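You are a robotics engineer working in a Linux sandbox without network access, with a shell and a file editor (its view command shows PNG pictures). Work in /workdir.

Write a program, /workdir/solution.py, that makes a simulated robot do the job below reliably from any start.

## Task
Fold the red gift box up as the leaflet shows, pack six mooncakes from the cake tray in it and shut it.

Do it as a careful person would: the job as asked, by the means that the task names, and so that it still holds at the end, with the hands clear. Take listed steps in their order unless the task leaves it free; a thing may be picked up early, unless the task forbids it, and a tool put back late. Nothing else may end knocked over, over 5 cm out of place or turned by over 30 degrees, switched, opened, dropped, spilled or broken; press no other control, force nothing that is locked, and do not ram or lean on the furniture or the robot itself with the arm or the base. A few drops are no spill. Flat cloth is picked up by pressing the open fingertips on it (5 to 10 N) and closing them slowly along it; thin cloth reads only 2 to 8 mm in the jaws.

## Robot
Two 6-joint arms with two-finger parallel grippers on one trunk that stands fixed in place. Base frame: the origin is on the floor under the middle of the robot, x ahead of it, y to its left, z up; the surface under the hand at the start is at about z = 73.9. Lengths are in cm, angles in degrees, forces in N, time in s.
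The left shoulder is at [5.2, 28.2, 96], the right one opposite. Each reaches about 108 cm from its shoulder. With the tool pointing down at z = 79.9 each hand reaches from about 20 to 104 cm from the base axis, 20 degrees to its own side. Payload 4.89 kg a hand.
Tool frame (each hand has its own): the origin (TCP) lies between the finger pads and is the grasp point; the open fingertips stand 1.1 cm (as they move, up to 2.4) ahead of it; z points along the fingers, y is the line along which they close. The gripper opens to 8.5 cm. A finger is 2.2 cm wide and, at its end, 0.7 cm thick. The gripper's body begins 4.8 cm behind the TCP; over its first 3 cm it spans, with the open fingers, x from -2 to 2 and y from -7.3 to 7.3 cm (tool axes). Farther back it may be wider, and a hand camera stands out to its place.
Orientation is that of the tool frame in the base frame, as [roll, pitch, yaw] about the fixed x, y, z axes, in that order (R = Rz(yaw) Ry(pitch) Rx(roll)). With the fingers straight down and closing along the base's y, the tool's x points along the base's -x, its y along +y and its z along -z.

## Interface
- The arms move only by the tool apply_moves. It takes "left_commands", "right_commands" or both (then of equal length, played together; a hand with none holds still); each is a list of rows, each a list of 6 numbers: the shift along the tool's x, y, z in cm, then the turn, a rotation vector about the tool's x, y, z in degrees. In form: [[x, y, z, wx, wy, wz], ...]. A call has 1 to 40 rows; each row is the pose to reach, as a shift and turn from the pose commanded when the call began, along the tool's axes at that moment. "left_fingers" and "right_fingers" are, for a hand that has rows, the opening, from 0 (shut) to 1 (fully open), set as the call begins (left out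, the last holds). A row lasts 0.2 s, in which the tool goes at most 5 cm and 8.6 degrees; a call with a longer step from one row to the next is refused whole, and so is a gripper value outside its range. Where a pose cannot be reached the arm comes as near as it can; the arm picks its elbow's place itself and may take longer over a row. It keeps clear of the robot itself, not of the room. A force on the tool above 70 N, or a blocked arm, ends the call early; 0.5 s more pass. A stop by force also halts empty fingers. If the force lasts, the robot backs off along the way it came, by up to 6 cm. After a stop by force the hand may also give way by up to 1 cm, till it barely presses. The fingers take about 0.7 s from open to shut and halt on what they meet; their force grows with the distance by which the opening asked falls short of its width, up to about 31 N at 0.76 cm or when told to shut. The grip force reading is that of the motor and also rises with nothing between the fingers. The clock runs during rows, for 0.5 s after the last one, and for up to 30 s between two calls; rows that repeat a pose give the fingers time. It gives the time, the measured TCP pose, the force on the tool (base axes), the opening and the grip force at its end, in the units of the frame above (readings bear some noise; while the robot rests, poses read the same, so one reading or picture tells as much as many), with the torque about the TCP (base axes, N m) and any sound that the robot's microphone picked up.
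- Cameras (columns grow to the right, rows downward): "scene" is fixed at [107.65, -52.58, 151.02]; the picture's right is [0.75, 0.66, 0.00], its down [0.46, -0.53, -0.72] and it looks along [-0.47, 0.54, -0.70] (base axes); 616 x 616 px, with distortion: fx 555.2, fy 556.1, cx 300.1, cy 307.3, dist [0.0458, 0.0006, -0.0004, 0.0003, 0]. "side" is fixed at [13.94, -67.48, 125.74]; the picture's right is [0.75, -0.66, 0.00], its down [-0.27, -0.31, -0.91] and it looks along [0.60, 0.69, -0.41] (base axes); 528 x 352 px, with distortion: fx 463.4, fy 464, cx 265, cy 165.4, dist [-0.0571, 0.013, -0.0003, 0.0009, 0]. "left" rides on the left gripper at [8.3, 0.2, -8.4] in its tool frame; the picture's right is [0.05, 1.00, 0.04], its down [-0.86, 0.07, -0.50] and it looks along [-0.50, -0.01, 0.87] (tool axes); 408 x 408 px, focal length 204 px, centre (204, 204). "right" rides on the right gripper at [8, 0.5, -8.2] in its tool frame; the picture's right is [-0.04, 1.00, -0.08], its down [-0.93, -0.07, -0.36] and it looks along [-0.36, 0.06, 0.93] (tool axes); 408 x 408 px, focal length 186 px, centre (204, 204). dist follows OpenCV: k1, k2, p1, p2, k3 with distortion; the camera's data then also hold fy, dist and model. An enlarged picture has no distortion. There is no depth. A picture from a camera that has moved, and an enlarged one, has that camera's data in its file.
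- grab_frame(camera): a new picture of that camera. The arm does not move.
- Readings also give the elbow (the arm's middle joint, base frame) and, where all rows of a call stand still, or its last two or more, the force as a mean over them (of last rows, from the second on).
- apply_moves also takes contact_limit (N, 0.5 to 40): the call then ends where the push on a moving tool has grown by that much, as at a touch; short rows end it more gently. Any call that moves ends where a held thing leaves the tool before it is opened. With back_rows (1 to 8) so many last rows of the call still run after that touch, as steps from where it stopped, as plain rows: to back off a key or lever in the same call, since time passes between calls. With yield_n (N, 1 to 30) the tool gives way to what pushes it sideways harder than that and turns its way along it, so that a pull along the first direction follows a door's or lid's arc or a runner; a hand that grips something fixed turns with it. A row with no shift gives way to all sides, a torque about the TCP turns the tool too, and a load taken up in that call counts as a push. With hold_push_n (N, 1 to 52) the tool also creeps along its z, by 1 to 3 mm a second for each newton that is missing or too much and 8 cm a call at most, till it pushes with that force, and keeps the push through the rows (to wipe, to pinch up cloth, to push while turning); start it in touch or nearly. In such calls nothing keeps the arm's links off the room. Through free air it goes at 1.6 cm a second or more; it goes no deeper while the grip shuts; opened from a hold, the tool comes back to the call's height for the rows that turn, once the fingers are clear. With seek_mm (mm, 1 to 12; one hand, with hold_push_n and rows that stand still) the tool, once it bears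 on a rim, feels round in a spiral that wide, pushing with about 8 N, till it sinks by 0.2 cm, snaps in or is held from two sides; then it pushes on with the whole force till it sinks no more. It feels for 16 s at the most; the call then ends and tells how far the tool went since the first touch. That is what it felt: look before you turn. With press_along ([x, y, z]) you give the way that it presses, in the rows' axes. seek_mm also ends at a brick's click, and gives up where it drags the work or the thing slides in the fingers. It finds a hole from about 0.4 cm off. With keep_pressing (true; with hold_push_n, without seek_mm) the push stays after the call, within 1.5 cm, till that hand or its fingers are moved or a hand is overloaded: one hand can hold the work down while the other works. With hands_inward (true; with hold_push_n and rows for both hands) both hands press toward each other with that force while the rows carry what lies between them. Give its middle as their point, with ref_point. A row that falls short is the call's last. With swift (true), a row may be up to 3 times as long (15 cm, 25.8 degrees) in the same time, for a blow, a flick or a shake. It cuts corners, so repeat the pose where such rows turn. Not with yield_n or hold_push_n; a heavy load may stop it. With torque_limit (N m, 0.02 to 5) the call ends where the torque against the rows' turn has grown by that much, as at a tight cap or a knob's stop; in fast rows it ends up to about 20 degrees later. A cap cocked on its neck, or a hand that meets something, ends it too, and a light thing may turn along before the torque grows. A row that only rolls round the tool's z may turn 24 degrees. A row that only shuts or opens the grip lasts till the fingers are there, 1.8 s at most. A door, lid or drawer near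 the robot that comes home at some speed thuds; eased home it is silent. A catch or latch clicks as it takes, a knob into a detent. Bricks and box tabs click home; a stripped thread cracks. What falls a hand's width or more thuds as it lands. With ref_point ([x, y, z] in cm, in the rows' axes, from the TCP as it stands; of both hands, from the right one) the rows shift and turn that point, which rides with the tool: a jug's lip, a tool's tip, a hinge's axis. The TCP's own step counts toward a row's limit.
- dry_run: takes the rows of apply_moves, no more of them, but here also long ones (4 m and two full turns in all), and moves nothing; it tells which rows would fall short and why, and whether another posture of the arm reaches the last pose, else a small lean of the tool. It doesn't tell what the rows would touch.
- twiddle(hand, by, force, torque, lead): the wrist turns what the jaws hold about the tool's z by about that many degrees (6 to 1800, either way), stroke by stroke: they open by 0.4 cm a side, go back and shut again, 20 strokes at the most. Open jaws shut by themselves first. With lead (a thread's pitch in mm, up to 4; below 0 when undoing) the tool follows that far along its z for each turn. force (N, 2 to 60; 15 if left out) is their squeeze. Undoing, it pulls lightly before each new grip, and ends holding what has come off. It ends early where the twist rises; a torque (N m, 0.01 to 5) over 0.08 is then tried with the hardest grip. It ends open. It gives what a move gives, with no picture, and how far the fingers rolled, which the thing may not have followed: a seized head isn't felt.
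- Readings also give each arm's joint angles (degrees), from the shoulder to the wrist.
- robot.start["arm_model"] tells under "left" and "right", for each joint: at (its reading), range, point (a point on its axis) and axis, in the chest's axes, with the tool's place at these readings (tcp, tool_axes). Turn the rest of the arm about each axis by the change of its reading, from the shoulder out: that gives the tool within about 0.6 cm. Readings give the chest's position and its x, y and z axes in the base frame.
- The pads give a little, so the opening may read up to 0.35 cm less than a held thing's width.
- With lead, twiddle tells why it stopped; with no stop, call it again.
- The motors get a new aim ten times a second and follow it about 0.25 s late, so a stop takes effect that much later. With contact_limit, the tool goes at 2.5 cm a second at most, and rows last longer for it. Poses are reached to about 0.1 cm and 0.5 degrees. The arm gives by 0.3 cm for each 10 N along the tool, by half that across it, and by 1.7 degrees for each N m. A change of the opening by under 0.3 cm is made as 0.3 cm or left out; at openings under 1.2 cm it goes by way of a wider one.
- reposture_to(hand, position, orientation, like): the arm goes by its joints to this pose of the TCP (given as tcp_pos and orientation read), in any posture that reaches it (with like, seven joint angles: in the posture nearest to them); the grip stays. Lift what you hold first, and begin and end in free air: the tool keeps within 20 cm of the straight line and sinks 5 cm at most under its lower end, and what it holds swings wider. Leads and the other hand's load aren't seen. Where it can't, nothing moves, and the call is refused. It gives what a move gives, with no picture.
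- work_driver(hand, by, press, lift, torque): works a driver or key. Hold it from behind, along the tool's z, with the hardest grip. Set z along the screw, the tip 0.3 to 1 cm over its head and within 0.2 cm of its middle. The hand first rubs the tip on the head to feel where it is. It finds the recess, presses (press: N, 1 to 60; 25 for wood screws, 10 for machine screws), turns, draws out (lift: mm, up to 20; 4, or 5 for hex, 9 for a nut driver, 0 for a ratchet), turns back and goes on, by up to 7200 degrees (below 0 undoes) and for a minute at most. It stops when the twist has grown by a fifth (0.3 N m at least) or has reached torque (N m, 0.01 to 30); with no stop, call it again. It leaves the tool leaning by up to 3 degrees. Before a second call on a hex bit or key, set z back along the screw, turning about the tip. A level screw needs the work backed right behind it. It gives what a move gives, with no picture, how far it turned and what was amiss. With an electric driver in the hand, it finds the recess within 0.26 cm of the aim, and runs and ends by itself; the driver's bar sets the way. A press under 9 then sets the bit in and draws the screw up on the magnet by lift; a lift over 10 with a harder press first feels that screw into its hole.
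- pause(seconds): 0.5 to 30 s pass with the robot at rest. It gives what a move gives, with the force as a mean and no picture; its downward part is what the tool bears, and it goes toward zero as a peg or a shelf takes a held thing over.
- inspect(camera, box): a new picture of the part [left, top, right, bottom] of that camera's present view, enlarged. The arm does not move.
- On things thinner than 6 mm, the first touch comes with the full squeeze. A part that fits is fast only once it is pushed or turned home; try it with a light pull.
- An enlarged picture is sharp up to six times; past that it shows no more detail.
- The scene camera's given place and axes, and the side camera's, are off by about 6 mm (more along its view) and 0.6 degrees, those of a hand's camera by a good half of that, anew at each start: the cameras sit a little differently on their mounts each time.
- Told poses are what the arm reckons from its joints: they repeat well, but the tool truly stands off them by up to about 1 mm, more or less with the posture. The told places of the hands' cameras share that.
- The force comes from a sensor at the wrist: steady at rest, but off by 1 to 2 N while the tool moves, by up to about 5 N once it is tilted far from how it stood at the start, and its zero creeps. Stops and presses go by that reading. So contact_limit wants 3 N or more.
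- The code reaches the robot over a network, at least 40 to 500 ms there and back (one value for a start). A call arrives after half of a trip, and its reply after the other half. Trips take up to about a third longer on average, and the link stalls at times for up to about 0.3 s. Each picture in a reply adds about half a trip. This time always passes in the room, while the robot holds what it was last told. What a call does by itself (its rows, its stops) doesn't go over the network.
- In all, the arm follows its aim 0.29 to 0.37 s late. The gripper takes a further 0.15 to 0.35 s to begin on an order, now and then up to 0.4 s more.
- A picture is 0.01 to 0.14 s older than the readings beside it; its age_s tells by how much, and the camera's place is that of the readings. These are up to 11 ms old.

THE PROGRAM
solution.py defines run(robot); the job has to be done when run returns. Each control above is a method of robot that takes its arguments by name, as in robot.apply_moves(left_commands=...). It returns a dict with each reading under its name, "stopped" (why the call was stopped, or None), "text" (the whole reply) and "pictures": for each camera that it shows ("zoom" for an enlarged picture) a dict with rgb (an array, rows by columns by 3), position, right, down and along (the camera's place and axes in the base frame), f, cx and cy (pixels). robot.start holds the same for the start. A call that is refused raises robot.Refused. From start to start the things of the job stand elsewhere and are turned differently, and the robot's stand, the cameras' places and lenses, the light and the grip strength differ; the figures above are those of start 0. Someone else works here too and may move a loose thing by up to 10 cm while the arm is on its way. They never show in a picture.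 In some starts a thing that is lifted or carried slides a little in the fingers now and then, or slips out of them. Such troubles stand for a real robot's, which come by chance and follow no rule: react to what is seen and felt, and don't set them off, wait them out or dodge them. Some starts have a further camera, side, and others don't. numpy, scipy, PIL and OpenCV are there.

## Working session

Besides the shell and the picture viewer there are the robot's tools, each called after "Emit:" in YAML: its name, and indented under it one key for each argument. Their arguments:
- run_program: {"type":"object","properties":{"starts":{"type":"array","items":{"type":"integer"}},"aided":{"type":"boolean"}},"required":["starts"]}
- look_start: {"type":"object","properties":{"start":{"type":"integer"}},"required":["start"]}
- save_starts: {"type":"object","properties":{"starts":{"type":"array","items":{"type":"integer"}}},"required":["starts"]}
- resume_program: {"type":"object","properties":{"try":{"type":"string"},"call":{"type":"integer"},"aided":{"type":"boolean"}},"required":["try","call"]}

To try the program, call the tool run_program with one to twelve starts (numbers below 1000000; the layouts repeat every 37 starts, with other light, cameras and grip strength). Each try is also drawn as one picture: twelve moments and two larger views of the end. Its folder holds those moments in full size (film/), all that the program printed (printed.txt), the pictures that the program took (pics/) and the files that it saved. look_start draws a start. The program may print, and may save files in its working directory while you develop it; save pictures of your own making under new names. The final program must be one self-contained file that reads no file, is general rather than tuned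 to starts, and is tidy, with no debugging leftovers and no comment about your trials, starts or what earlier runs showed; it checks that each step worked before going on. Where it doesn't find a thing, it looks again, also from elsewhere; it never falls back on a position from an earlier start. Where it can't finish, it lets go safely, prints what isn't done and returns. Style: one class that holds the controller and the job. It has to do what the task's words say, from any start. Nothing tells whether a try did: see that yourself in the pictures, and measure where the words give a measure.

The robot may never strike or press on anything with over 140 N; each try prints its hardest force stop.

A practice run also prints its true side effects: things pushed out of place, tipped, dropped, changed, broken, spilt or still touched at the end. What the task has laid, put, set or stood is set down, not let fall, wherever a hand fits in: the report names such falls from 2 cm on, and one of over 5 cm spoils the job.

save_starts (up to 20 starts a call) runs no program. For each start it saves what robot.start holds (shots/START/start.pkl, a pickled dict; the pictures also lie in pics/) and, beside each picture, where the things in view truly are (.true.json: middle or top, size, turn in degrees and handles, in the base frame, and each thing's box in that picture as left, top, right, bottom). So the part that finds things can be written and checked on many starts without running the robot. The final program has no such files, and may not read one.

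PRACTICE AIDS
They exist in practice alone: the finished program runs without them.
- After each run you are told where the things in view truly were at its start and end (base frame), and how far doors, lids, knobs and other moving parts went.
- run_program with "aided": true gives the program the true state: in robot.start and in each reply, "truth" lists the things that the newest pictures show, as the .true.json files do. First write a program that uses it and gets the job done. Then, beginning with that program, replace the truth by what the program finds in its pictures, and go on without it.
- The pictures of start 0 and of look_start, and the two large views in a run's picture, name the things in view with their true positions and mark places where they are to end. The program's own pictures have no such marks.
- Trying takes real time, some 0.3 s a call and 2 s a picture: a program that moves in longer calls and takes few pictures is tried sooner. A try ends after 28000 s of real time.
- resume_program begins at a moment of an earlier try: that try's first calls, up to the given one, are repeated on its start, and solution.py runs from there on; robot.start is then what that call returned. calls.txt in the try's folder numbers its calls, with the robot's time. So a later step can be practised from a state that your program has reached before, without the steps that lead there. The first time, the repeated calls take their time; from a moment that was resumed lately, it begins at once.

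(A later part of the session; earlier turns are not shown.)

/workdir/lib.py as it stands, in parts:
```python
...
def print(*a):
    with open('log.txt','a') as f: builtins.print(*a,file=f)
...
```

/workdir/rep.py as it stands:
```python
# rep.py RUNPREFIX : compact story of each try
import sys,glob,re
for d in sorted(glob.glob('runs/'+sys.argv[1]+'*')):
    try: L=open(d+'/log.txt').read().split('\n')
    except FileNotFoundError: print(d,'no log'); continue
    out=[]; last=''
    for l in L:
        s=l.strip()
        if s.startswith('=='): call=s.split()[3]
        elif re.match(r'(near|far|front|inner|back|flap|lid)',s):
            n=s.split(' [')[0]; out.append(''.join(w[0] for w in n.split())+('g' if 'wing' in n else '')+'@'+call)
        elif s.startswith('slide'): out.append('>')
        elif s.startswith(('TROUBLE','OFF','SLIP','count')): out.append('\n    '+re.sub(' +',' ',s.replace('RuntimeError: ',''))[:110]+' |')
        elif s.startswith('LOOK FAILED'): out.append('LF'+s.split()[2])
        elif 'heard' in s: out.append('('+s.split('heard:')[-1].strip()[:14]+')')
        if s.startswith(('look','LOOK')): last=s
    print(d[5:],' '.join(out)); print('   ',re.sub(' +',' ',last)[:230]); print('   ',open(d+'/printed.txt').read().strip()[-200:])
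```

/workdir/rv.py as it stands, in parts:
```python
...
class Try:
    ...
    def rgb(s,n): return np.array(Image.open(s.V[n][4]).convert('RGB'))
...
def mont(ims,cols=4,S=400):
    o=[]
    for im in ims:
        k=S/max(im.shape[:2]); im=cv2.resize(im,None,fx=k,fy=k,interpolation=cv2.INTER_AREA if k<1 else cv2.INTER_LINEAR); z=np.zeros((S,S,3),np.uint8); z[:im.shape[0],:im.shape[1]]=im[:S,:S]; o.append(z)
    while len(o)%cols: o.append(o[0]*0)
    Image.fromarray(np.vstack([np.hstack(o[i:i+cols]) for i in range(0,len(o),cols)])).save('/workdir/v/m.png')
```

```bash
cd /workdir && python rep.py 037
```

```text
037_start1 ns@14 fs@30 nfe@46 nbe@62 fbe@78 > ffe@94 fw@123 iw@138 
    OFF 158 roll_front left [1.6 0.8] [-7.59 1.68 32. ] | 
    OFF 159 roll_front left [2. 0.9] [-7.96 1.23 39.98] | 
    TROUBLE 162 the inner wall's tabs did not click home | iw@167 (click, click) nwg@192 
    TROUBLE 208 the near wing did not stay folded | nwg@213 
    TROUBLE 229 the near wing did not stay folded | nwg@244 
    TROUBLE 260 the near wing did not stay folded | nwg@265 
    TROUBLE 281 the near wing did not stay folded | nwg@296 
    TROUBLE 312 the near wing did not stay folded | nwg@317 
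    TROUBLE 333 the near wing did not stay folded |
    look 333 [62.57 12.16 20.1 ] err [ 0.07 -0.04 0.1 ] 91/102 85/87 79/79 nwg=1/-0 nbe=91/92 fbe=115/93
    Not done, as the near wing did not stay folded. Still to fold: near wing, far wing, flap, back wall, lid. Cakes still to pack: 6.
037_start11 ns@14 fs@30 nfe@46 ffe@62 nbe@78 fbe@94 fw@110 iw@125 
    OFF 144 roll_front left [1.5 0.6] [-7.44 1.1 28.8 ] | 
    OFF 145 roll_front left [2. 0.8] [-10.14 2.02 37.94] | 
    TROUBLE 148 the inner wall's tabs did not click home | iw@153 
    OFF 173 roll_front left [1.5 0.6] [-7.33 0.47 27.73] | 
    OFF 174 roll_front left [2. 0.7] [-10.13 1.32 37.04] | 
    TROUBLE 177 the inner wall's tabs did not click home | iw@192 
    OFF 212 roll_front left [1.5 0.7] [-7.18 0.61 27.93] | 
    OFF 213 roll_front left [2. 0.8] [-7.72 -0.14 34.88] | 
    TROUBLE 216 the inner wall's tabs did not click home | iw@221 (click, click) fwg@247 f@263 LF267 LF267 LF283 LF283 > nwg@287 bw@316 LF320 LF320 
    TROUBLE 325 a hand met something on its way down | LF330 LF330 bw@334 LF338 LF338 
    TROUBLE 343 a hand met something on its way down | LF348 LF348 bw@362 LF366 LF366 
    TROUBLE 371 a hand met something on its way down | LF376 LF376 bw@380 LF384 LF384 
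    TROUBLE 389 a hand met something on its way down | LF394 LF394 bw@408 LF412 LF412 
    TROUBLE 417 a hand met something on its way down | LF422 LF422 bw@426 LF430 LF430 
    TROUBLE 435 a hand met something on its way down |
    look 434 [71.91 16.04 -9.71] err [ 0.01 -0.16 0.29] 188/200 107/175 201/215 f=83 nwg=129/91 nbe=94/91 fwg=92 fbe=83
    Not done, as a hand met something on its way down. Still to fold: back wall, lid. Cakes still to pack: 6.
037_start12 > 
    OFF 28 slide left [2.1 0.1] [-13.4 5. 41.8] | 
    OFF 29 slide left [2.3 1.3] [ 3.4 -16.5 40.3] | 
    OFF 30 slide left [2.3 1.3] [ 3.17 -15.85 40.26] | fs@14 > ns@60 nfe@89 ffe@105 nbe@121 fbe@137 fw@153 iw@168 
    OFF 188 roll_front left [1.6 0.8] [-8.53 1.64 27.71] | 
    OFF 189 roll_front left [2. 0.7] [-8.89 2.38 36.71] | 
    TROUBLE 192 the inner wall's tabs did not click home | iw@197 
    OFF 216 roll_front left [1.6 0.7] [-8.57 1.83 28.55] | 
    OFF 217 roll_front left [2.1 0.7] [-11.35 2.72 37.97] | 
    TROUBLE 220 the inner wall's tabs did not click home | iw@235 (click, click) 
    OFF 254 roll_front left [1.5 0.7] [-7.33 1.3 26.86] | nwg@261 
    TROUBLE 277 the near wing did not stay folded | nwg@282 
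    TROUBLE 298 the near wing did not stay folded | nwg@313 
    TROUBLE 329 the near wing did not stay folded | nwg@334 
    TROUBLE 350 the near wing did not stay folded | nwg@365 
    TROUBLE 381 the near wing did not stay folded | nwg@386 
    TROUBLE 402 the near wing did not stay folded |
    look 402 [72.25 13.88 -7.76] err [ 0.05 -0.02 0.24] 95/96 74/77 88/91 nwg=2/0 nbe=84/93 fbe=91/93
    Not done, as the near wing did not stay folded. Still to fold: near wing, far wing, flap, back wall, lid. Cakes still to pack: 6.
037_start13 fs@14 > ns@30 nfe@59 ffe@76 nbe@92 fbe@108 fw@124 iw@139 (click, click) 
    OFF 159 roll_front left [1.5 0.4] [-6.97 1.74 27.32] | nwg@166 fwg@182 f@198 bw@214 l@230 l@249 l@260 
    TROUBLE 277 the jaws found no cake | l@282 l@303 l@314 l@325 
    count: empty 0 astray [] | l@341 LF345 LF345
    look 363 [70.03 12.9 -1.92] err [0.03 0. 0.08] 219/222 198/210 126/136 bw=89/90 l=89/91 f=92/90 nwg=80/90 nbe=86 fwg=93/91 fbe=86
    The box is folded, packed with six mooncakes and shut.
037_start19 ns@14 fs@30 nfe@46 nbe@62 > ffe@78 fbe@107 fw@123 iw@138 (click, click) fwg@165 f@181 > nwg@197 bw@226 l@242 l@258 l@271 l@282 l@293 l@304 
    count: empty 0 astray [] | l@320
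    look 338 [61.95 24.89 18.37] err [-0.05 0.09 0.37] 199/203 168/182 59/61 bw=88/88 l=90/91 f=91/89 nwg=97/91 nbe=86 fwg=85/91 fbe=86
    The box is folded, packed with six mooncakes and shut.
037_start2 > ns@14 fs@43 nfe@59 nbe@75 > ffe@91 fbe@120 fw@136 iw@151 (click, click) > nwg@179 fwg@208 f@224 bw@240 l@256 l@272 l@283 l@299 l@310 l@321 
    count: empty 0 astray [] | l@337
    look 355 [73.23 15.65 17.36] err [0.03 0.05 0.36] 180/198 185/202 17/23 bw=88/88 l=89/90 f=92/89 nwg=98/91 nbe=85 fwg=94/91 fbe=86
    The box is folded, packed with six mooncakes and shut.
037_start3 > ns@14 fs@43 nfe@59 nbe@75 > ffe@91 fbe@120 fw@136 iw@151 (click, click) nwg@179 fwg@195 f@211 bw@227 l@243 l@261 
    TROUBLE 264 the fingers met something beside a cake | l@269 l@287 l@302 l@315 l@328 
    count: empty 0 astray [] | l@346
    look 364 [75.96 7.76 -9.9 ] err [-0.04 0.06 0.1 ] 167/181 161/182 0/0 bw=86/88 l=90/90 f=92/90 nwg=98/92 nbe=87 fwg=95/92 fbe=86
    The box is folded, packed with six mooncakes and shut.
037_start4 ns@14 > fs@30 nfe@59 ffe@75 nbe@91 fbe@107 fw@123 iw@138 
    OFF 159 roll_front left [1.6 0.5] [-9.81 3.65 30.88] | 
    OFF 160 roll_front left [2. 0.6] [-12.42 4.65 40.14] | 
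    TROUBLE 163 the inner wall's tabs did not click home | iw@168 
    OFF 188 roll_front left [1.6 0.7] [-7.47 0.35 31.54] | 
    OFF 189 roll_front left [2.1 0.7] [-10.1 1.26 41.12] | 
    TROUBLE 192 the inner wall's tabs did not click home | iw@207 
    OFF 226 roll_front left [1.6 0.4] [-9.86 3.2 31.21] | 
    OFF 227 roll_front left [2.1 0.4] [-12.72 4.05 40.68] | 
    TROUBLE 230 the inner wall's tabs did not click home | iw@235 
    OFF 254 roll_front left [1.6 0.5] [-7.91 2.91 31.15] | 
    OFF 255 roll_front left [2.1 0.6] [-10.09 3.78 40.49] | 
    TROUBLE 258 the inner wall's tabs did not click home | iw@273 
    OFF 292 roll_front left [1.6 0.4] [-7.99 3.38 30.89] | 
    OFF 293 roll_front left [2.1 0.5] [-10.87 4.28 40.36] | 
    TROUBLE 296 the inner wall's tabs did not click home | iw@301 
    OFF 320 roll_front left [1.6 0.7] [-9.45 3.12 32.14] | 
    OFF 321 roll_front left [2.1 0.7] [-10.67 2.93 41.17] | 
    TROUBLE 324 the inner wall's tabs did not click home |
    look 305 [ 71.52 11.88 -13.92] err [0.12 0.18 0.08] 115/175 192/203 133/140 fw=86/90 wt=58/74 iw=36/104 ns=88 nfe=84/90 nbe=96 fs=86/89 ffe=81/90 fbe=89/92
    Not done, as the inner wall's tabs did not click home. Still to fold: inner wall, near wing, far wing, flap, back wall, lid. Cakes still to pack: 6.
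037_start6 ns@14 
    TROUBLE 30 the near side did not stay folded | ns@35 > fs@51 nfe@80 ffe@96 nbe@112 fbe@128 fw@144 > iw@159 (click, click) nwg@199 fwg@215 f@231 bw@247 l@263 l@279 l@290 l@301 l@312 l@325 
    count: empty 0 astray [] | l@341
    look 359 [74.33 -4.9 0.8 ] err [ 0.13 -0. -0.2 ] 207/236 169/190 98/109 bw=86/88 l=91/91 f=93/89 nwg=95/92 nbe=87 fwg=93/92 fbe=86
    The box is folded, packed with six mooncakes and shut.
037_start7 fs@14 > ns@30 nfe@59 ffe@75 nbe@91 fbe@107 fw@123 iw@138 (click, click) nwg@164 fwg@180 f@196 bw@212 l@228 l@246 l@259 l@274 l@287 l@301 
    count: empty 0 astray [] | l@319
    look 337 [72.58 -1.38 -8.65] err [0.08 0.12 0.35] 167/174 168/184 16/17 bw=88/88 l=88/89 f=92/90 nwg=94/90 nbe=86 fwg=92/90 fbe=85
    The box is folded, packed with six mooncakes and shut.
037_start8 fs@14 > ns@30 nfe@59 ffe@75 nbe@91 fbe@107 fw@123 iw@138 
    OFF 159 roll_front left [1.6 0.4] [-9.67 -1.58 35.96] | 
    OFF 160 roll_front left [2.1 0.5] [-10.58 -2.96 45.05] | 
    TROUBLE 163 the inner wall's tabs did not click home | iw@168 
    OFF 187 roll_front left [1.6 0.3] [-9.03 -0.35 34.25] | 
    OFF 188 roll_front left [2.1 0.4] [-11.91 -0.63 45.65] | 
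    TROUBLE 191 the inner wall's tabs did not click home | iw@206 (click, click) > nwg@232 fwg@261 f@277 bw@293 l@309 l@325 l@336 l@347 l@358 l@371 
    count: empty 0 astray [] | l@387
    look 405 [65.43 23.91 30.83] err [ 0.03 0.11 -0.17] 180/185 178/202 68/70 bw=88/88 l=88/89 f=92/90 nwg=96/91 nbe=86 fwg=95/91 fbe=86
    The box is folded, packed with six mooncakes and shut.
037_start9 > 
    OFF 28 slide left [2.1 0.3] [-9.5 7.6 37. ] | 
    OFF 29 slide left [2.2 1.6] [ 5.8 -13.2 34.9] | 
    OFF 30 slide left [2.2 1.6] [ 5.28 -12.41 34.57] | ns@14 fs@60 nfe@76 ffe@92 nbe@108 fbe@124 fw@140 iw@155 (click, click) nwg@182 fwg@198 f@214 bw@230 l@246 l@262 l@273 l@284 l@295 l@306 
    count: empty 0 astray [] | l@322
    look 340 [ 68.59 -11.39 -10.51] err [-0.01 0.01 0.49] 143/157 190/209 22/24 bw=89/88 l=88/90 f=91/90 nwg=98/92 nbe=77 fwg=94/92 fbe=84
    The box is folded, packed with six mooncakes and shut.
```

```bash
cd /workdir && for s in 4 11 19; do echo == $s; grep roll_front runs/037_start$s/moves.txt | sed -n '6,14p' | cut -c1-130| sed 's/roll_front//'; done; for s in "1 192 208" "12 261 277" "6 14 30"; do set -- $s; echo == $1; grep -A3 "choose call $2 " runs/037_start$1/log.txt | cut -c1-170; grep chart runs/037_start$1/log.txt | cut -c1-50; awk -v a=$2 -v b=$3 '$2>a && $2<b' runs/037_start$1/moves.txt | cut -c1-140; done
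```

```text
== 4
 m 151  l[9.6 3. 2.5] F[-1. 0. 0.] w0.2/16.6 r[ 0. -6.6 0.6] F[-0. 1. 2.] w1.8/8.3
 m 152  l[9.6 3. 2.5] F[-2. 0. 0.] w0.2/15.6 r[-0. -6.8 0.6] F[1. 1. 1.] w1.36/6.0
 m 154  l[9.4 2.9 2.5] F[-4. -0. 1.] w0.2/15.8 r[-3.9 -6.9 1.2] F[2. 1. 0.] w1.19/3.2
 m 155  l[9.5 2.9 2.5] F[-2. 0. 0.] w3.39/0.0 r[-4. -6.9 1.2] F[ 0. -0. 0.] w0.93/4.7
 m 156  l[9.5 2.9 8.5] F[-1. 0. -0.] w3.39/0.1 r[-4. -6.9 1.2] F[-0. -0. 1.] w0.93/4.6
 m 157  l[ 7.9 -6.9 6.2] F[-1. 0. 1.] w0.0/17.8 r[-4. -6.9 1.2] F[-1. -0. 0.] w0.93/4.3
 m 158  l[ 7.9 -6.9 5.5] F[-8. 1. 21.] w0.0/12.3 r[-4. -6.9 1.2] F[1. 0. 0.] w0.93/4.3
 m 159  l[ 7.9 -6.9 5.5] F[-10. 1. 31.] w0.0/12.2 r[-4. -6.9 1.3] F[2. 0. 0.] w0.93/4.9
 m 160  l[ 7.9 -6.9 5.4] F[-13. 1. 40.] w0.0/12.2 r[-4. -6.9 1.3] F[2. 0. 1.] w0.93/4.7
== 11
 m 137  l[9.6 3. 2.7] F[-0. -4. 2.] w0.21/14.6 r[ 0. -6.6 0.7] F[0. 2. 1.] w1.78/8.0
 m 138  l[9.6 3. 2.7] F[-0. -3. 2.] w0.21/14.9 r[ 0. -6.7 0.6] F[-0. 1. 2.] w1.44/7.2
 m 139  l[9.4 2.9 2.7] F[-4. -4. 4.] w0.21/14.9 r[-3.9 -6.9 1.2] F[3. 3. 0.] w1.19/3.8
 m 140  l[9.4 2.9 2.7] F[ 0. -0. 0.] w3.39/0.1 r[-4. -6.9 1.2] F[0. 1. 0.] w1.05/5.9
 m 141  l[9.6 3.1 8.6] F[ 1. -1. 0.] w3.39/0.1 r[-4. -6.9 1.2] F[-0. 1. 1.] w1.05/5.6
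 m 142  l[ 8. -6.8 6.3] F[ 0. -1. 0.] w0.0/16.8 r[-4. -6.9 1.2] F[0. 0. 1.] w1.05/5.8
 m 143  l[ 8. -6.8 5.4] F[-5. -1. 20.] w0.0/10.7 r[-4. -7. 1.2] F[2. 1. 0.] w1.05/5.7
 m 144  l[ 8. -6.8 5.4] F[-8. -0. 29.] w0.0/11.2 r[-4. -7. 1.3] F[3. 1. 0.] w1.05/5.3
 m 145  l[ 8.1 -6.8 5.4] F[-10. -0. 38.] w0.0/10.9 r[-4. -7. 1.3] F[3. 1. 1.] w1.05/6.2
== 19
 m 150  l[9.6 3. 2.6] F[ 0. -1. 0.] w0.2/27.7 r[-0. -6.6 0.7] F[ 1. 2. -0.] w1.6/6.4
 m 151  l[9.6 3. 2.6] F[ 0. -0. 0.] w0.2/27.5 r[-0. -6.7 0.7] F[ 0. 1. -0.] w1.29/6.2
 m 153  l[9.2 2.8 2.6] F[-2. -1. 1.] w0.2/27.7 r[-3.7 -6.8 1.3] F[3. 1. 0.] w1.12/2.5
 m 154  l[9.2 2.8 2.6] F[ 1. 1. -0.] w3.39/0.1 r[-3.8 -6.9 1.2] F[1. 0. 0.] w0.73/1.1
 m 155  l[9.4 2.9 8.6] F[ 1. 1. -1.] w3.39/0.1 r[-3.9 -6.9 1.2] F[-0. 0. -0.] w0.73/0.4
 m 156  l[ 7.7 -6.9 6.4] F[ 1. 0. -1.] w0.0/27.5 r[-3.8 -6.9 1.2] F[-0. -0. -0.] w0.73/0.1
 m 158  l[ 8.1 -6.9 5.3] F[-6. 1. 24.] w0.0/24.0 r[-3.9 -6.9 1.3] F[ 0. -0. -0.] w0.73/0.2
 m 159  l[ 8. -6.9 8.5] F[ 1. 1. -1.] w0.0/27.1 r[-3.8 -6.9 1.2] F[-0. 0. -1.] w0.76/0.6
 m 160  l[ 8. -6.9 8.5] F[ 0. 1. -1.] w0.0/27.7 r[-3.8 -6.9 1.2] F[-0. -0. -0.] w3.05/0.0
== 1
== choose call 192 t 306.4
   near wing [('l', [0.0, -0.0, -0.0]), ('r', [30.0, -0.0, -15.0])] [1.48]
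   look 196 [62.58 12.18 20.15] err [ 0.08 -0.02  0.15] 87/101 88/89 85/86 nbe=91/92 fbe=93/93
   look 208 [62.57 12.18 20.09] err [ 0.07 -0.02  0.09] 90/100 86/88 79/79 nwg=1/-0 nbe=91/92 fbe=95/93
chart 74.51 [ 1.   -0.02 49.24] [ 70.92 -26.51] {'
chart 74.51 [ 1.   -0.03 49.48] [ 70.78 -26.51] {'
chart 74.51 [ 1.   -0.03 49.48] [ 70.78 -26.53] {'
 m 193 travel l[-15.6 20.4 8.9] F[-0. -1. -0.] w0.0/19.1 r[ 6.3 20.5 8.7] F[ 0. -0. -0.] w0.0/17.7
 m 197 take_up l[-15.6 20.4 1.3] F[ 0. -1. 0.] w0.0/19.7 r[ 6.3 20.5 1.3] F[ 0. -0. -0.] w0.0/18.3
 m 198 hold l[-15.6 20.4 1.4] F[-0. -0. 0.] w0.0/19.5 r[ 6.3 20.5 0.3] F[-3. -1. 11.] w0.0/17.8
 m 199 hook_edge l[-15.6 20.4 0.2] F[ 0. -1. -0.] w0.0/19.2 r[ 6.3 20.5 0.3] F[-3. -1. 11.] w0.0/18.2
 m 200 hook_edge l[-14.4 20.4 0.8] F[-0. -1. -0.] w0.0/19.4 r[ 6.3 20.5 0.3] F[-3. -1. 11.] w0.0/18.7
 m 201 hook_edge l[-14.2 20.4 0.3] F[ 0. -1. -0.] w0.0/19.2 r[ 6.3 20.5 0.3] F[-3. -1. 10.] w0.0/18.1
 m 202 hook_edge l[-12.6 20.4 4. ] F[ 0. -1. -0.] w0.0/18.9 r[ 6.3 20.5 0.3] F[-3. -1. 10.] w0.0/18.2
 m 203 fold_up l[-6.8 20.4 0.7] F[ 0. -0. -0.] w0.0/19.8 r[ 6.3 20.5 0.3] F[-2. -1. 10.] w0.0/17.9
 m 204 fold_up l[-12.5 20.4 3.8] F[ 0. -0. -0.] w0.0/19.3 r[ 6.3 20.5 0.3] F[-2. -1. 10.] w0.0/18.4
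 m 205 withdraw l[-12.5 20.4 8.9] F[ 0. -0. -0.] w0.0/19.6 r[ 6.3 20.5 8.6] F[ 0. -0. -1.] w0.0/17.8
== 12
== choose call 261 t 437.0
   near wing [('l', [0.0, -0.0, -0.0]), ('r', [-105.0, -0.0, -45.0])] [0.57]
   look 265 [72.14 13.78 -7.65] err [ 0.04 -0.12  0.35] 96/102 73/77 136/138 nbe=88/93 fbe=91/93
   look 277 [72.15 13.81 -7.69] err [ 0.05 -0.09  0.31] 97/97 74/77 89/93 nwg=2/0 nbe=88/93 fbe=91/93
chart 74.16 [ 0.99 -0.11 59.92] [ 78.63 -20.59] {'
chart 74.16 [ 0.99 -0.11 59.72] [ 78.59 -20.53] {'
chart 74.16 [ 0.99 -0.1  59.79] [ 78.54 -20.62] {'
chart 74.16 [ 0.99 -0.1  59.79] [ 78.54 -20.6 ] {'
chart 74.16 [ 0.99 -0.1  59.88] [ 78.6  -20.58] {'
 m 262 travel l[-15.6 20.4 8.9] F[0. 0. 0.] w0.0/27.6 r[ 2.2 20.5 9.2] F[-3. 1. -0.] w0.0/27.7
 m 266 take_up l[-15.7 20.4 1.3] F[-0. -0. 0.] w0.0/27.6 r[ 2.2 20.5 1.8] F[-3. 1. 0.] w0.0/27.3
 m 267 hold l[-15.8 20.4 1.4] F[-1. -0. 0.] w0.0/27.1 r[ 2.2 20.5 0.9] F[-6. -2. 14.] w0.0/24.1
 m 268 hook_edge l[-15.7 20.3 0.2] F[-0. -0. -0.] w0.0/27.2 r[ 2.2 20.5 0.9] F[-6. -2. 15.] w0.0/23.9
 m 269 hook_edge l[-14.6 20.3 0.8] F[-0. -0. -0.] w0.0/27.0 r[ 2.2 20.5 0.9] F[-6. -2. 15.] w0.0/23.9
 m 270 hook_edge l[-14.3 20.3 0.5] F[-0. -0. -0.] w0.0/27.1 r[ 2.2 20.5 0.9] F[-6. -2. 15.] w0.0/23.3
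 m 271 hook_edge l[-12.8 20.3 4.1] F[-0. -1. 0.] w0.0/27.1 r[ 2.2 20.5 0.9] F[-6. -2. 14.] w0.0/24.0
 m 272 fold_up l[-6.9 20.3 0.7] F[-0. -0. 0.] w0.0/27.2 r[ 2.2 20.5 0.9] F[-6. -2. 14.] w0.0/24.1
 m 273 fold_up l[-12.7 20.4 3.8] F[ 0. -0. -0.] w0.0/27.3 r[ 2.2 20.5 0.9] F[-5. -2. 15.] w0.0/23.6
 m 274 withdraw l[-12.6 20.4 8.9] F[-0. -1. -1.] w0.0/27.1 r[ 2.2 20.5 9.3] F[-3. 1. 0.] w0.0/27.0
== 6
== choose call 14 t 22.1
   near side [('l', [0.0, -0.0, -0.0]), ('r', [30.0, -0.0, -15.0])] [0.53]
   look 18 [ 79.35   1.7  -28.24] err [ 0.05 -0.   -0.24] 119/121 102/102 55/72 
   look 30 [ 79.77   1.43 -28.15] err [ 0.07 -0.07 -0.15] 112/132 105/106 34/45 ns=0/0 nfe=-40/0 nbe=2/0
chart 74.94 [ 1.   -0.1  63.04] [ 72.99 -40.08] {'
 m 15 travel l[-16.5 0. 8.6] F[0. 0. 0.] w0.0/23.4 r[5.9 0. 8.7] F[-0. -1. -1.] w0.0/23.3
 m 19 take_up l[-16.5 0. 1. ] F[0. 0. 1.] w0.0/23.4 r[5.9 0. 1.4] F[ 0. -1. -1.] w0.0/23.5
 m 20 hold l[-16.5 -0. 1. ] F[ 0. -0. 1.] w0.0/23.1 r[6. 0. 0.2] F[-2. -3. 12.] w0.0/22.8
 m 21 hook_edge l[-16.5 0.1 -0. ] F[-0. -0. 4.] w0.0/23.5 r[6. 0. 0.2] F[-2. -2. 12.] w0.0/23.9
 m 22 hook_edge l[-15.6 0. 0.2] F[-5. 1. -0.] w0.0/18.3 r[6.2 0. 0.3] F[ 3. -2. 12.] w0.0/23.6
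 m 23 hook_edge l[-15.5 0. -0. ] F[-10. -0. 5.] w0.0/19.4 r[6.2 0. 0.3] F[ 4. -1. 11.] w0.0/23.3
 m 24 hook_edge l[-13.2 -0. 4.2] F[0. 1. 0.] w0.0/23.3 r[6.2 0. 0.3] F[ 3. -1. 11.] w0.0/22.9
 m 25 fold_up l[-6.4 -0. 1.2] F[1. 0. 0.] w0.0/24.3 r[6.2 0. 0.3] F[ 4. -1. 12.] w0.0/23.4
 m 26 fold_up l[-12.7 0. 3.5] F[ 1. -0. -0.] w0.0/23.2 r[6.2 0. 0.3] F[ 4. -1. 12.] w0.0/23.3
 m 27 withdraw l[-12.7 0. 8.6] F[ 0. -0. 0.] w0.0/23.3 r[5.9 0. 8.6] F[ 0. -1. -1.] w0.0/23.4
```

```bash
cd /workdir && grep -A12 "choose call 316 " runs/037_start11/log.txt | cut -c1-190;  awk '$2>316 && $2<327' runs/037_start11/moves.txt | cut -c1-140; grep -B1 -A2 -E "LOOK FAILED (267|283)" runs/037_start11/log.txt | cut -c1-170 | head -12; grep -h -E "grip|size" runs/037_start*/log.txt | awk '{printf "%s/%s ", $2,$3}'; echo; grep -A8 "choose call 260 " runs/037_start13/log.txt | cut -c1-150; awk '$2>260 && $2<279' runs/037_start13/moves.txt | sed 's/l\[.* r\[/r[/' | cut -c1-140;  grep -A8 "choose call 261 " runs/037_start3/log.txt | cut -c1-150; awk '$2>260 && $2<266' runs/037_start3/moves.txt | sed 's/l\[.* r\[/r[/' | cut -c1-140
python - <<'EOF'
from rv import *
t=Try('037_start11'); a=Try('037_start13'); b=Try('037_start3')
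mont([t.rgb(n) for n in (318,319,320,322,323,324)]+[a.rgb(262),b.rgb(263)],4,380)
EOF
```

```text
== choose call 316 t 560.0
   back wall [('l', [0.0, -0.0, 25.0]), ('r', [0.0, -13.0, -0.0])] [1.79]
   LOOK FAILED 320 [ 71.36  13.03 -10.01] err [ 0.06 -0.17 -0.01] 124/148 94/137 0/198 f=82/83 nwg=90 nbe=90 fwg=92 fbe=86
   LOOK FAILED 320 [ 71.36  13.03 -10.01] err [ 0.06 -0.17 -0.01] 124/148 94/137 0/198 f=82/83 nwg=90 nbe=90 fwg=92 fbe=86
   look 324 [ 71.29  13.21 -10.2 ] err [-0.01  0.01 -0.2 ] 150/199 162/182 206/218 f=83 nwg=97/91 nbe=91/91 fwg=92 fbe=87
   STOP 325 stopped in row 6 (right hand): the force on the tool changed by as much as was asked; the commanded pose now lies on the row's lin
   TROUBLE 325 RuntimeError: a hand met something on its way down
   LOOK FAILED 330 [ 71.29  13.21 -10.2 ] err [-0.21 -0.79 -0.2 ] 167/207 144/159 13/189 f=83/83 nwg=97/91 nbe=91 fwg=92 fbe=87
   LOOK FAILED 330 [ 71.29  13.21 -10.2 ] err [-0.21 -0.79 -0.2 ] 167/209 136/150 13/188 f=83/83 nwg=97/91 nbe=91 fwg=92 fbe=87
   look 334 [ 71.46  13.82 -10.34] err [-0.04 -0.18 -0.34] 181/201 111/168 198/244 f=84 nwg=100/91 nbe=91/91 fwg=92 fbe=84
== choose call 334 t 589.1
   back wall [('l', [0.0, -0.0, 25.0]), ('r', [0.0, -13.0, -0.0])] [1.79]
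   LOOK FAILED 338 [ 71.46  13.82 -10.34] err [-0.04 -0.18 -0.34] 152/172 123/128 0/196 f=84/83 nwg=100 nbe=91 fwg=92 fbe=84
 m 317 travel l[-0.1 28.7 8.8] F[ 1. -2. 0.] w4.97/0.0 r[ 0. -7. 8.7] F[-0. 0. -0.] w3.01/0.0
 m 321 travel l[-11.7 14.2 23.5] F[ 1. -0. 0.] w4.97/0.0 r[ -6.1 -17.3 23.6] F[-1. 0. -0.] w3.01/0.0
 m 325 take_up l[-1.5 26.9 7.7] F[ 1. -1. 0.] w4.97/0.1 r[-0.7 -8.3 5.5] F[-0. -0. 2.] w3.04/0.0
 m 326 let_go l[-1.5 26.8 7.7] F[ 2. -1. 1.] w6.26/0.1 r[-0.8 -8.4 5.4] F[-0. -1. 1.] w4.3/0.1
   flap [('l', [-90.0, -0.0, -0.0]), ('r', [-0.0, -15.0, -30.0])] [1.34]
   LOOK FAILED 267 [ 74.08  16.22 -10.42] err [ 0.08 -0.08  0.58] 64/65 83/96 37/152 nbe=91/91 fwg=91/91 fbe=88/91
   LOOK FAILED 267 [ 74.08  16.22 -10.42] err [ 0.08 -0.08  0.58] 64/65 83/96 37/152 nbe=91/91 fwg=91/91 fbe=88/91
   look 271 [ 74.01  16.24 -10.52] err [ 0.01 -0.06  0.48] 175/214 185/207 176/180 nbe=91/91 fwg=91 fbe=87
   LOOK FAILED 283 [ 74.01  16.24 -10.52] err [0.01 0.14 0.48] 76/87 87/95 44/162 f=86/83 nbe=91/91 fwg=91/91 fbe=87/91
   LOOK FAILED 283 [ 74.01  16.24 -10.52] err [0.01 0.14 0.48] 76/87 87/95 44/162 f=86/83 nbe=91/91 fwg=91/91 fbe=87/91
   look 287 [ 74.03  15.97 -10.51] err [ 0.03 -0.13  0.49] 195/211 156/205 206/216 f=83 nbe=92/91 fwg=91 fbe=85
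== choose call 287 t 508.5
4.19/4.9 4.37/5.5 4.12/5.4 4.4/3.2 4.4/4.3 4.4/3.2 4.37/3.2 4.28/2.7 4.31/2.6 4.37/3.6 4.37/4.0 4.37/3.4 4.32/3.9 4.32/4.1 4.0/3.1 4.29/5.4 4.32/4.4 4.29/2.8 4.28/3.0 4.31/2.9 4.28/3.0 4.37/2.6 4.31/2.9 4.37/2.4 4.36/3.2 4.36/2.4 4.36/2.9 4.36/3.4 4.32/3.3 4.32/4.4 4.4/2.6 4.37/3.3 4.31/2.8 4.4/3.8 4.31/2.4 4.37/3.1 4.75/4.0 4.72/2.7 4.75/3.9 4.75/4.0 4.65/3.9 4.75/3.2 4.03/2.5 4.03/4.3 4.07/3.6 4.07/3.9 4.1/3.8 4.07/3.5 
== choose call 260 t 448.9
   lid [('l', [-90.0, -0.0, 35.0]), ('r', [90.0, -0.0, -35.0])] [2.]
   spot 262 3
   cakes [[0.07, 0.07]] [4.28 2.18] [4.6, 4.6, 2.5]
   TROUBLE 277 RuntimeError: the jaws found no cake
   look 282 [70.44 13.24 -1.74] err [0.14 0.04 0.26] 55/63 20/31 29/29 bw=28/28 f=48/48 nwg=94/91 nbe=85/92 fwg=88/91 fbe=86
== choose call 282 t 480.1
   lid [('l', [-90.0, -0.0, 35.0]), ('r', [90.0, -0.0, -35.0])] [2.]
   spot 287 5
 m 261 travel r[ 11.2 -41.5 9.5] F[-0. 1. -0.] w5.52/0.0
 m 263 pick_cake r[ 11.1 -41.4 1.1] F[ 0. 1. -0.] w5.52/0.0
 m 264 pick_cake r[ 11.1 -41.4 1.1] F[ 0. 1. -0.] w4.31/0.0
 m 265 pick_cake r[ 11.1 -41.4 1.1] F[ 0. 1. -0.] w4.59/0.2
 m 266 pick_cake r[ 11.1 -41.4 1.1] F[ 0. 1. -0.] w4.12/0.0
 m 267 pick_cake r[ 11.1 -41.4 1.1] F[ 0. 1. -0.] w4.53/0.0
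 m 268 pick_cake r[ 11.1 -41.4 1.1] F[ 0. 1. -0.] w3.91/0.0
 m 269 pick_cake r[ 11.1 -41.4 1.1] F[ 0. 1. -0.] w4.31/0.0
 m 270 pick_cake r[ 11.1 -41.4 1.1] F[ 0. 1. -0.] w3.81/0.0
 m 271 pick_cake r[ 11.1 -41.4 1.1] F[ 0. 1. -0.] w4.12/0.0
 m 272 pick_cake r[ 11.1 -41.4 1.1] F[ 0. 1. -0.] w3.6/0.0
 m 273 pick_cake r[ 11.1 -41.4 1.1] F[ 0. 1. -0.] w3.91/0.1
 m 274 pick_cake r[ 11.1 -41.4 1.1] F[ 0. 1. -0.] w3.41/0.0
 m 275 pick_cake r[ 11.1 -41.4 1.1] F[ 0. 1. -0.] w3.81/0.0
 m 276 pick_cake r[ 11.1 -41.4 1.1] F[ 0. 1. -0.] w3.19/0.0
 m 277 pick_cake r[ 11.1 -41.4 1.1] F[ 0. 1. -0.] w3.6/0.1
 m 278 let_go r[ 11.1 -41.4 1.1] F[ 0. 1. -0.] w4.93/0.1
== choose call 261 t 491.0
   lid [('l', [-90.0, -0.0, 35.0]), ('r', [90.0, -0.0, -35.0])] [2.]
   spot 263 2
   cakes [[0.04, -0.08]] [4.32 2.17] [4.5, 4.5, 2.5]
   STOP 264 stopped in row 3 (right hand): the force on the tool changed by as much as was asked; the commanded pose now lies on the row's lin
   TROUBLE 264 RuntimeError: the fingers met something beside a cake
   look 269 [ 76.29   7.73 -10.22] err [ 0.19 -0.37  0.78] 37/46 0/0 191/205 bw=29 f=48/49 nwg=92/92 nbe=86 fwg=90 fbe=81
== choose call 269 t 504.3
   lid [('l', [-90.0, -0.0, 35.0]), ('r', [90.0, -0.0, -35.0])] [2.]
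 m 262 travel r[ 22.6 -22.1 9.7] F[ 1. -0. 0.] w5.52/0.1
 m 264 pick_cake r[ 22.6 -22.1 2.3] F[ 0. -1. 1.] w5.55/0.5
 m 265 let_go r[ 22.6 -22.1 2.4] F[ 1. -1. -0.] w6.85/0.1
```

View /workdir/v/m.png

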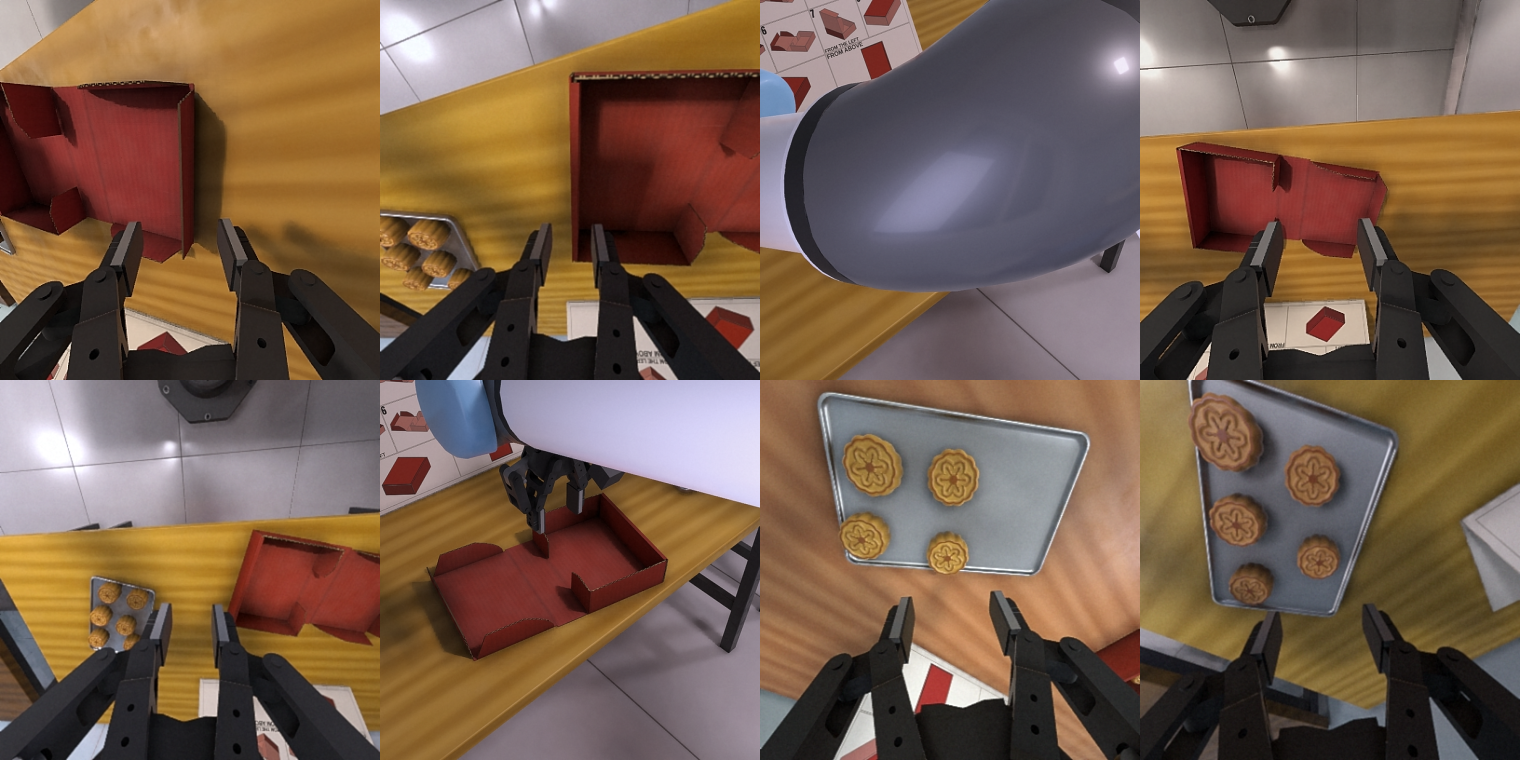

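```bash
cd /workdir && python - <<'EOF'
from rv import *
a=Try('037_start13'); b=Try('037_start3')
print([(n,v[1]) for n,v in a.V.items() if 260<n<290],[(n,v[1]) for n,v in b.V.items() if 260<n<280])
mont([a.rgb(262),a.rgb(281),b.rgb(263),b.rgb(268)],4,380)
EOF
sed -n '14,19p' runs/037_start3/calls.txt | cut -c1-200
```

```text
[(262, 'right'), (280, 'left'), (281, 'right'), (282, 'scene'), (284, 'right'), (286, 'right'), (287, 'scene'), (289, 'right')] [(261, 'scene'), (263, 'right'), (267, 'left'), (268, 'right'), (269, 'scene'), (271, 'right'), (273, 'right'), (274, 'scene'), (276, 'right')]
14 23.9 s grab_frame
15 29.2 s apply_moves
16 29.4 s grab_frame
17 29.9 s grab_frame
18 30.2 s inspect
19 34.7 s apply_moves
```

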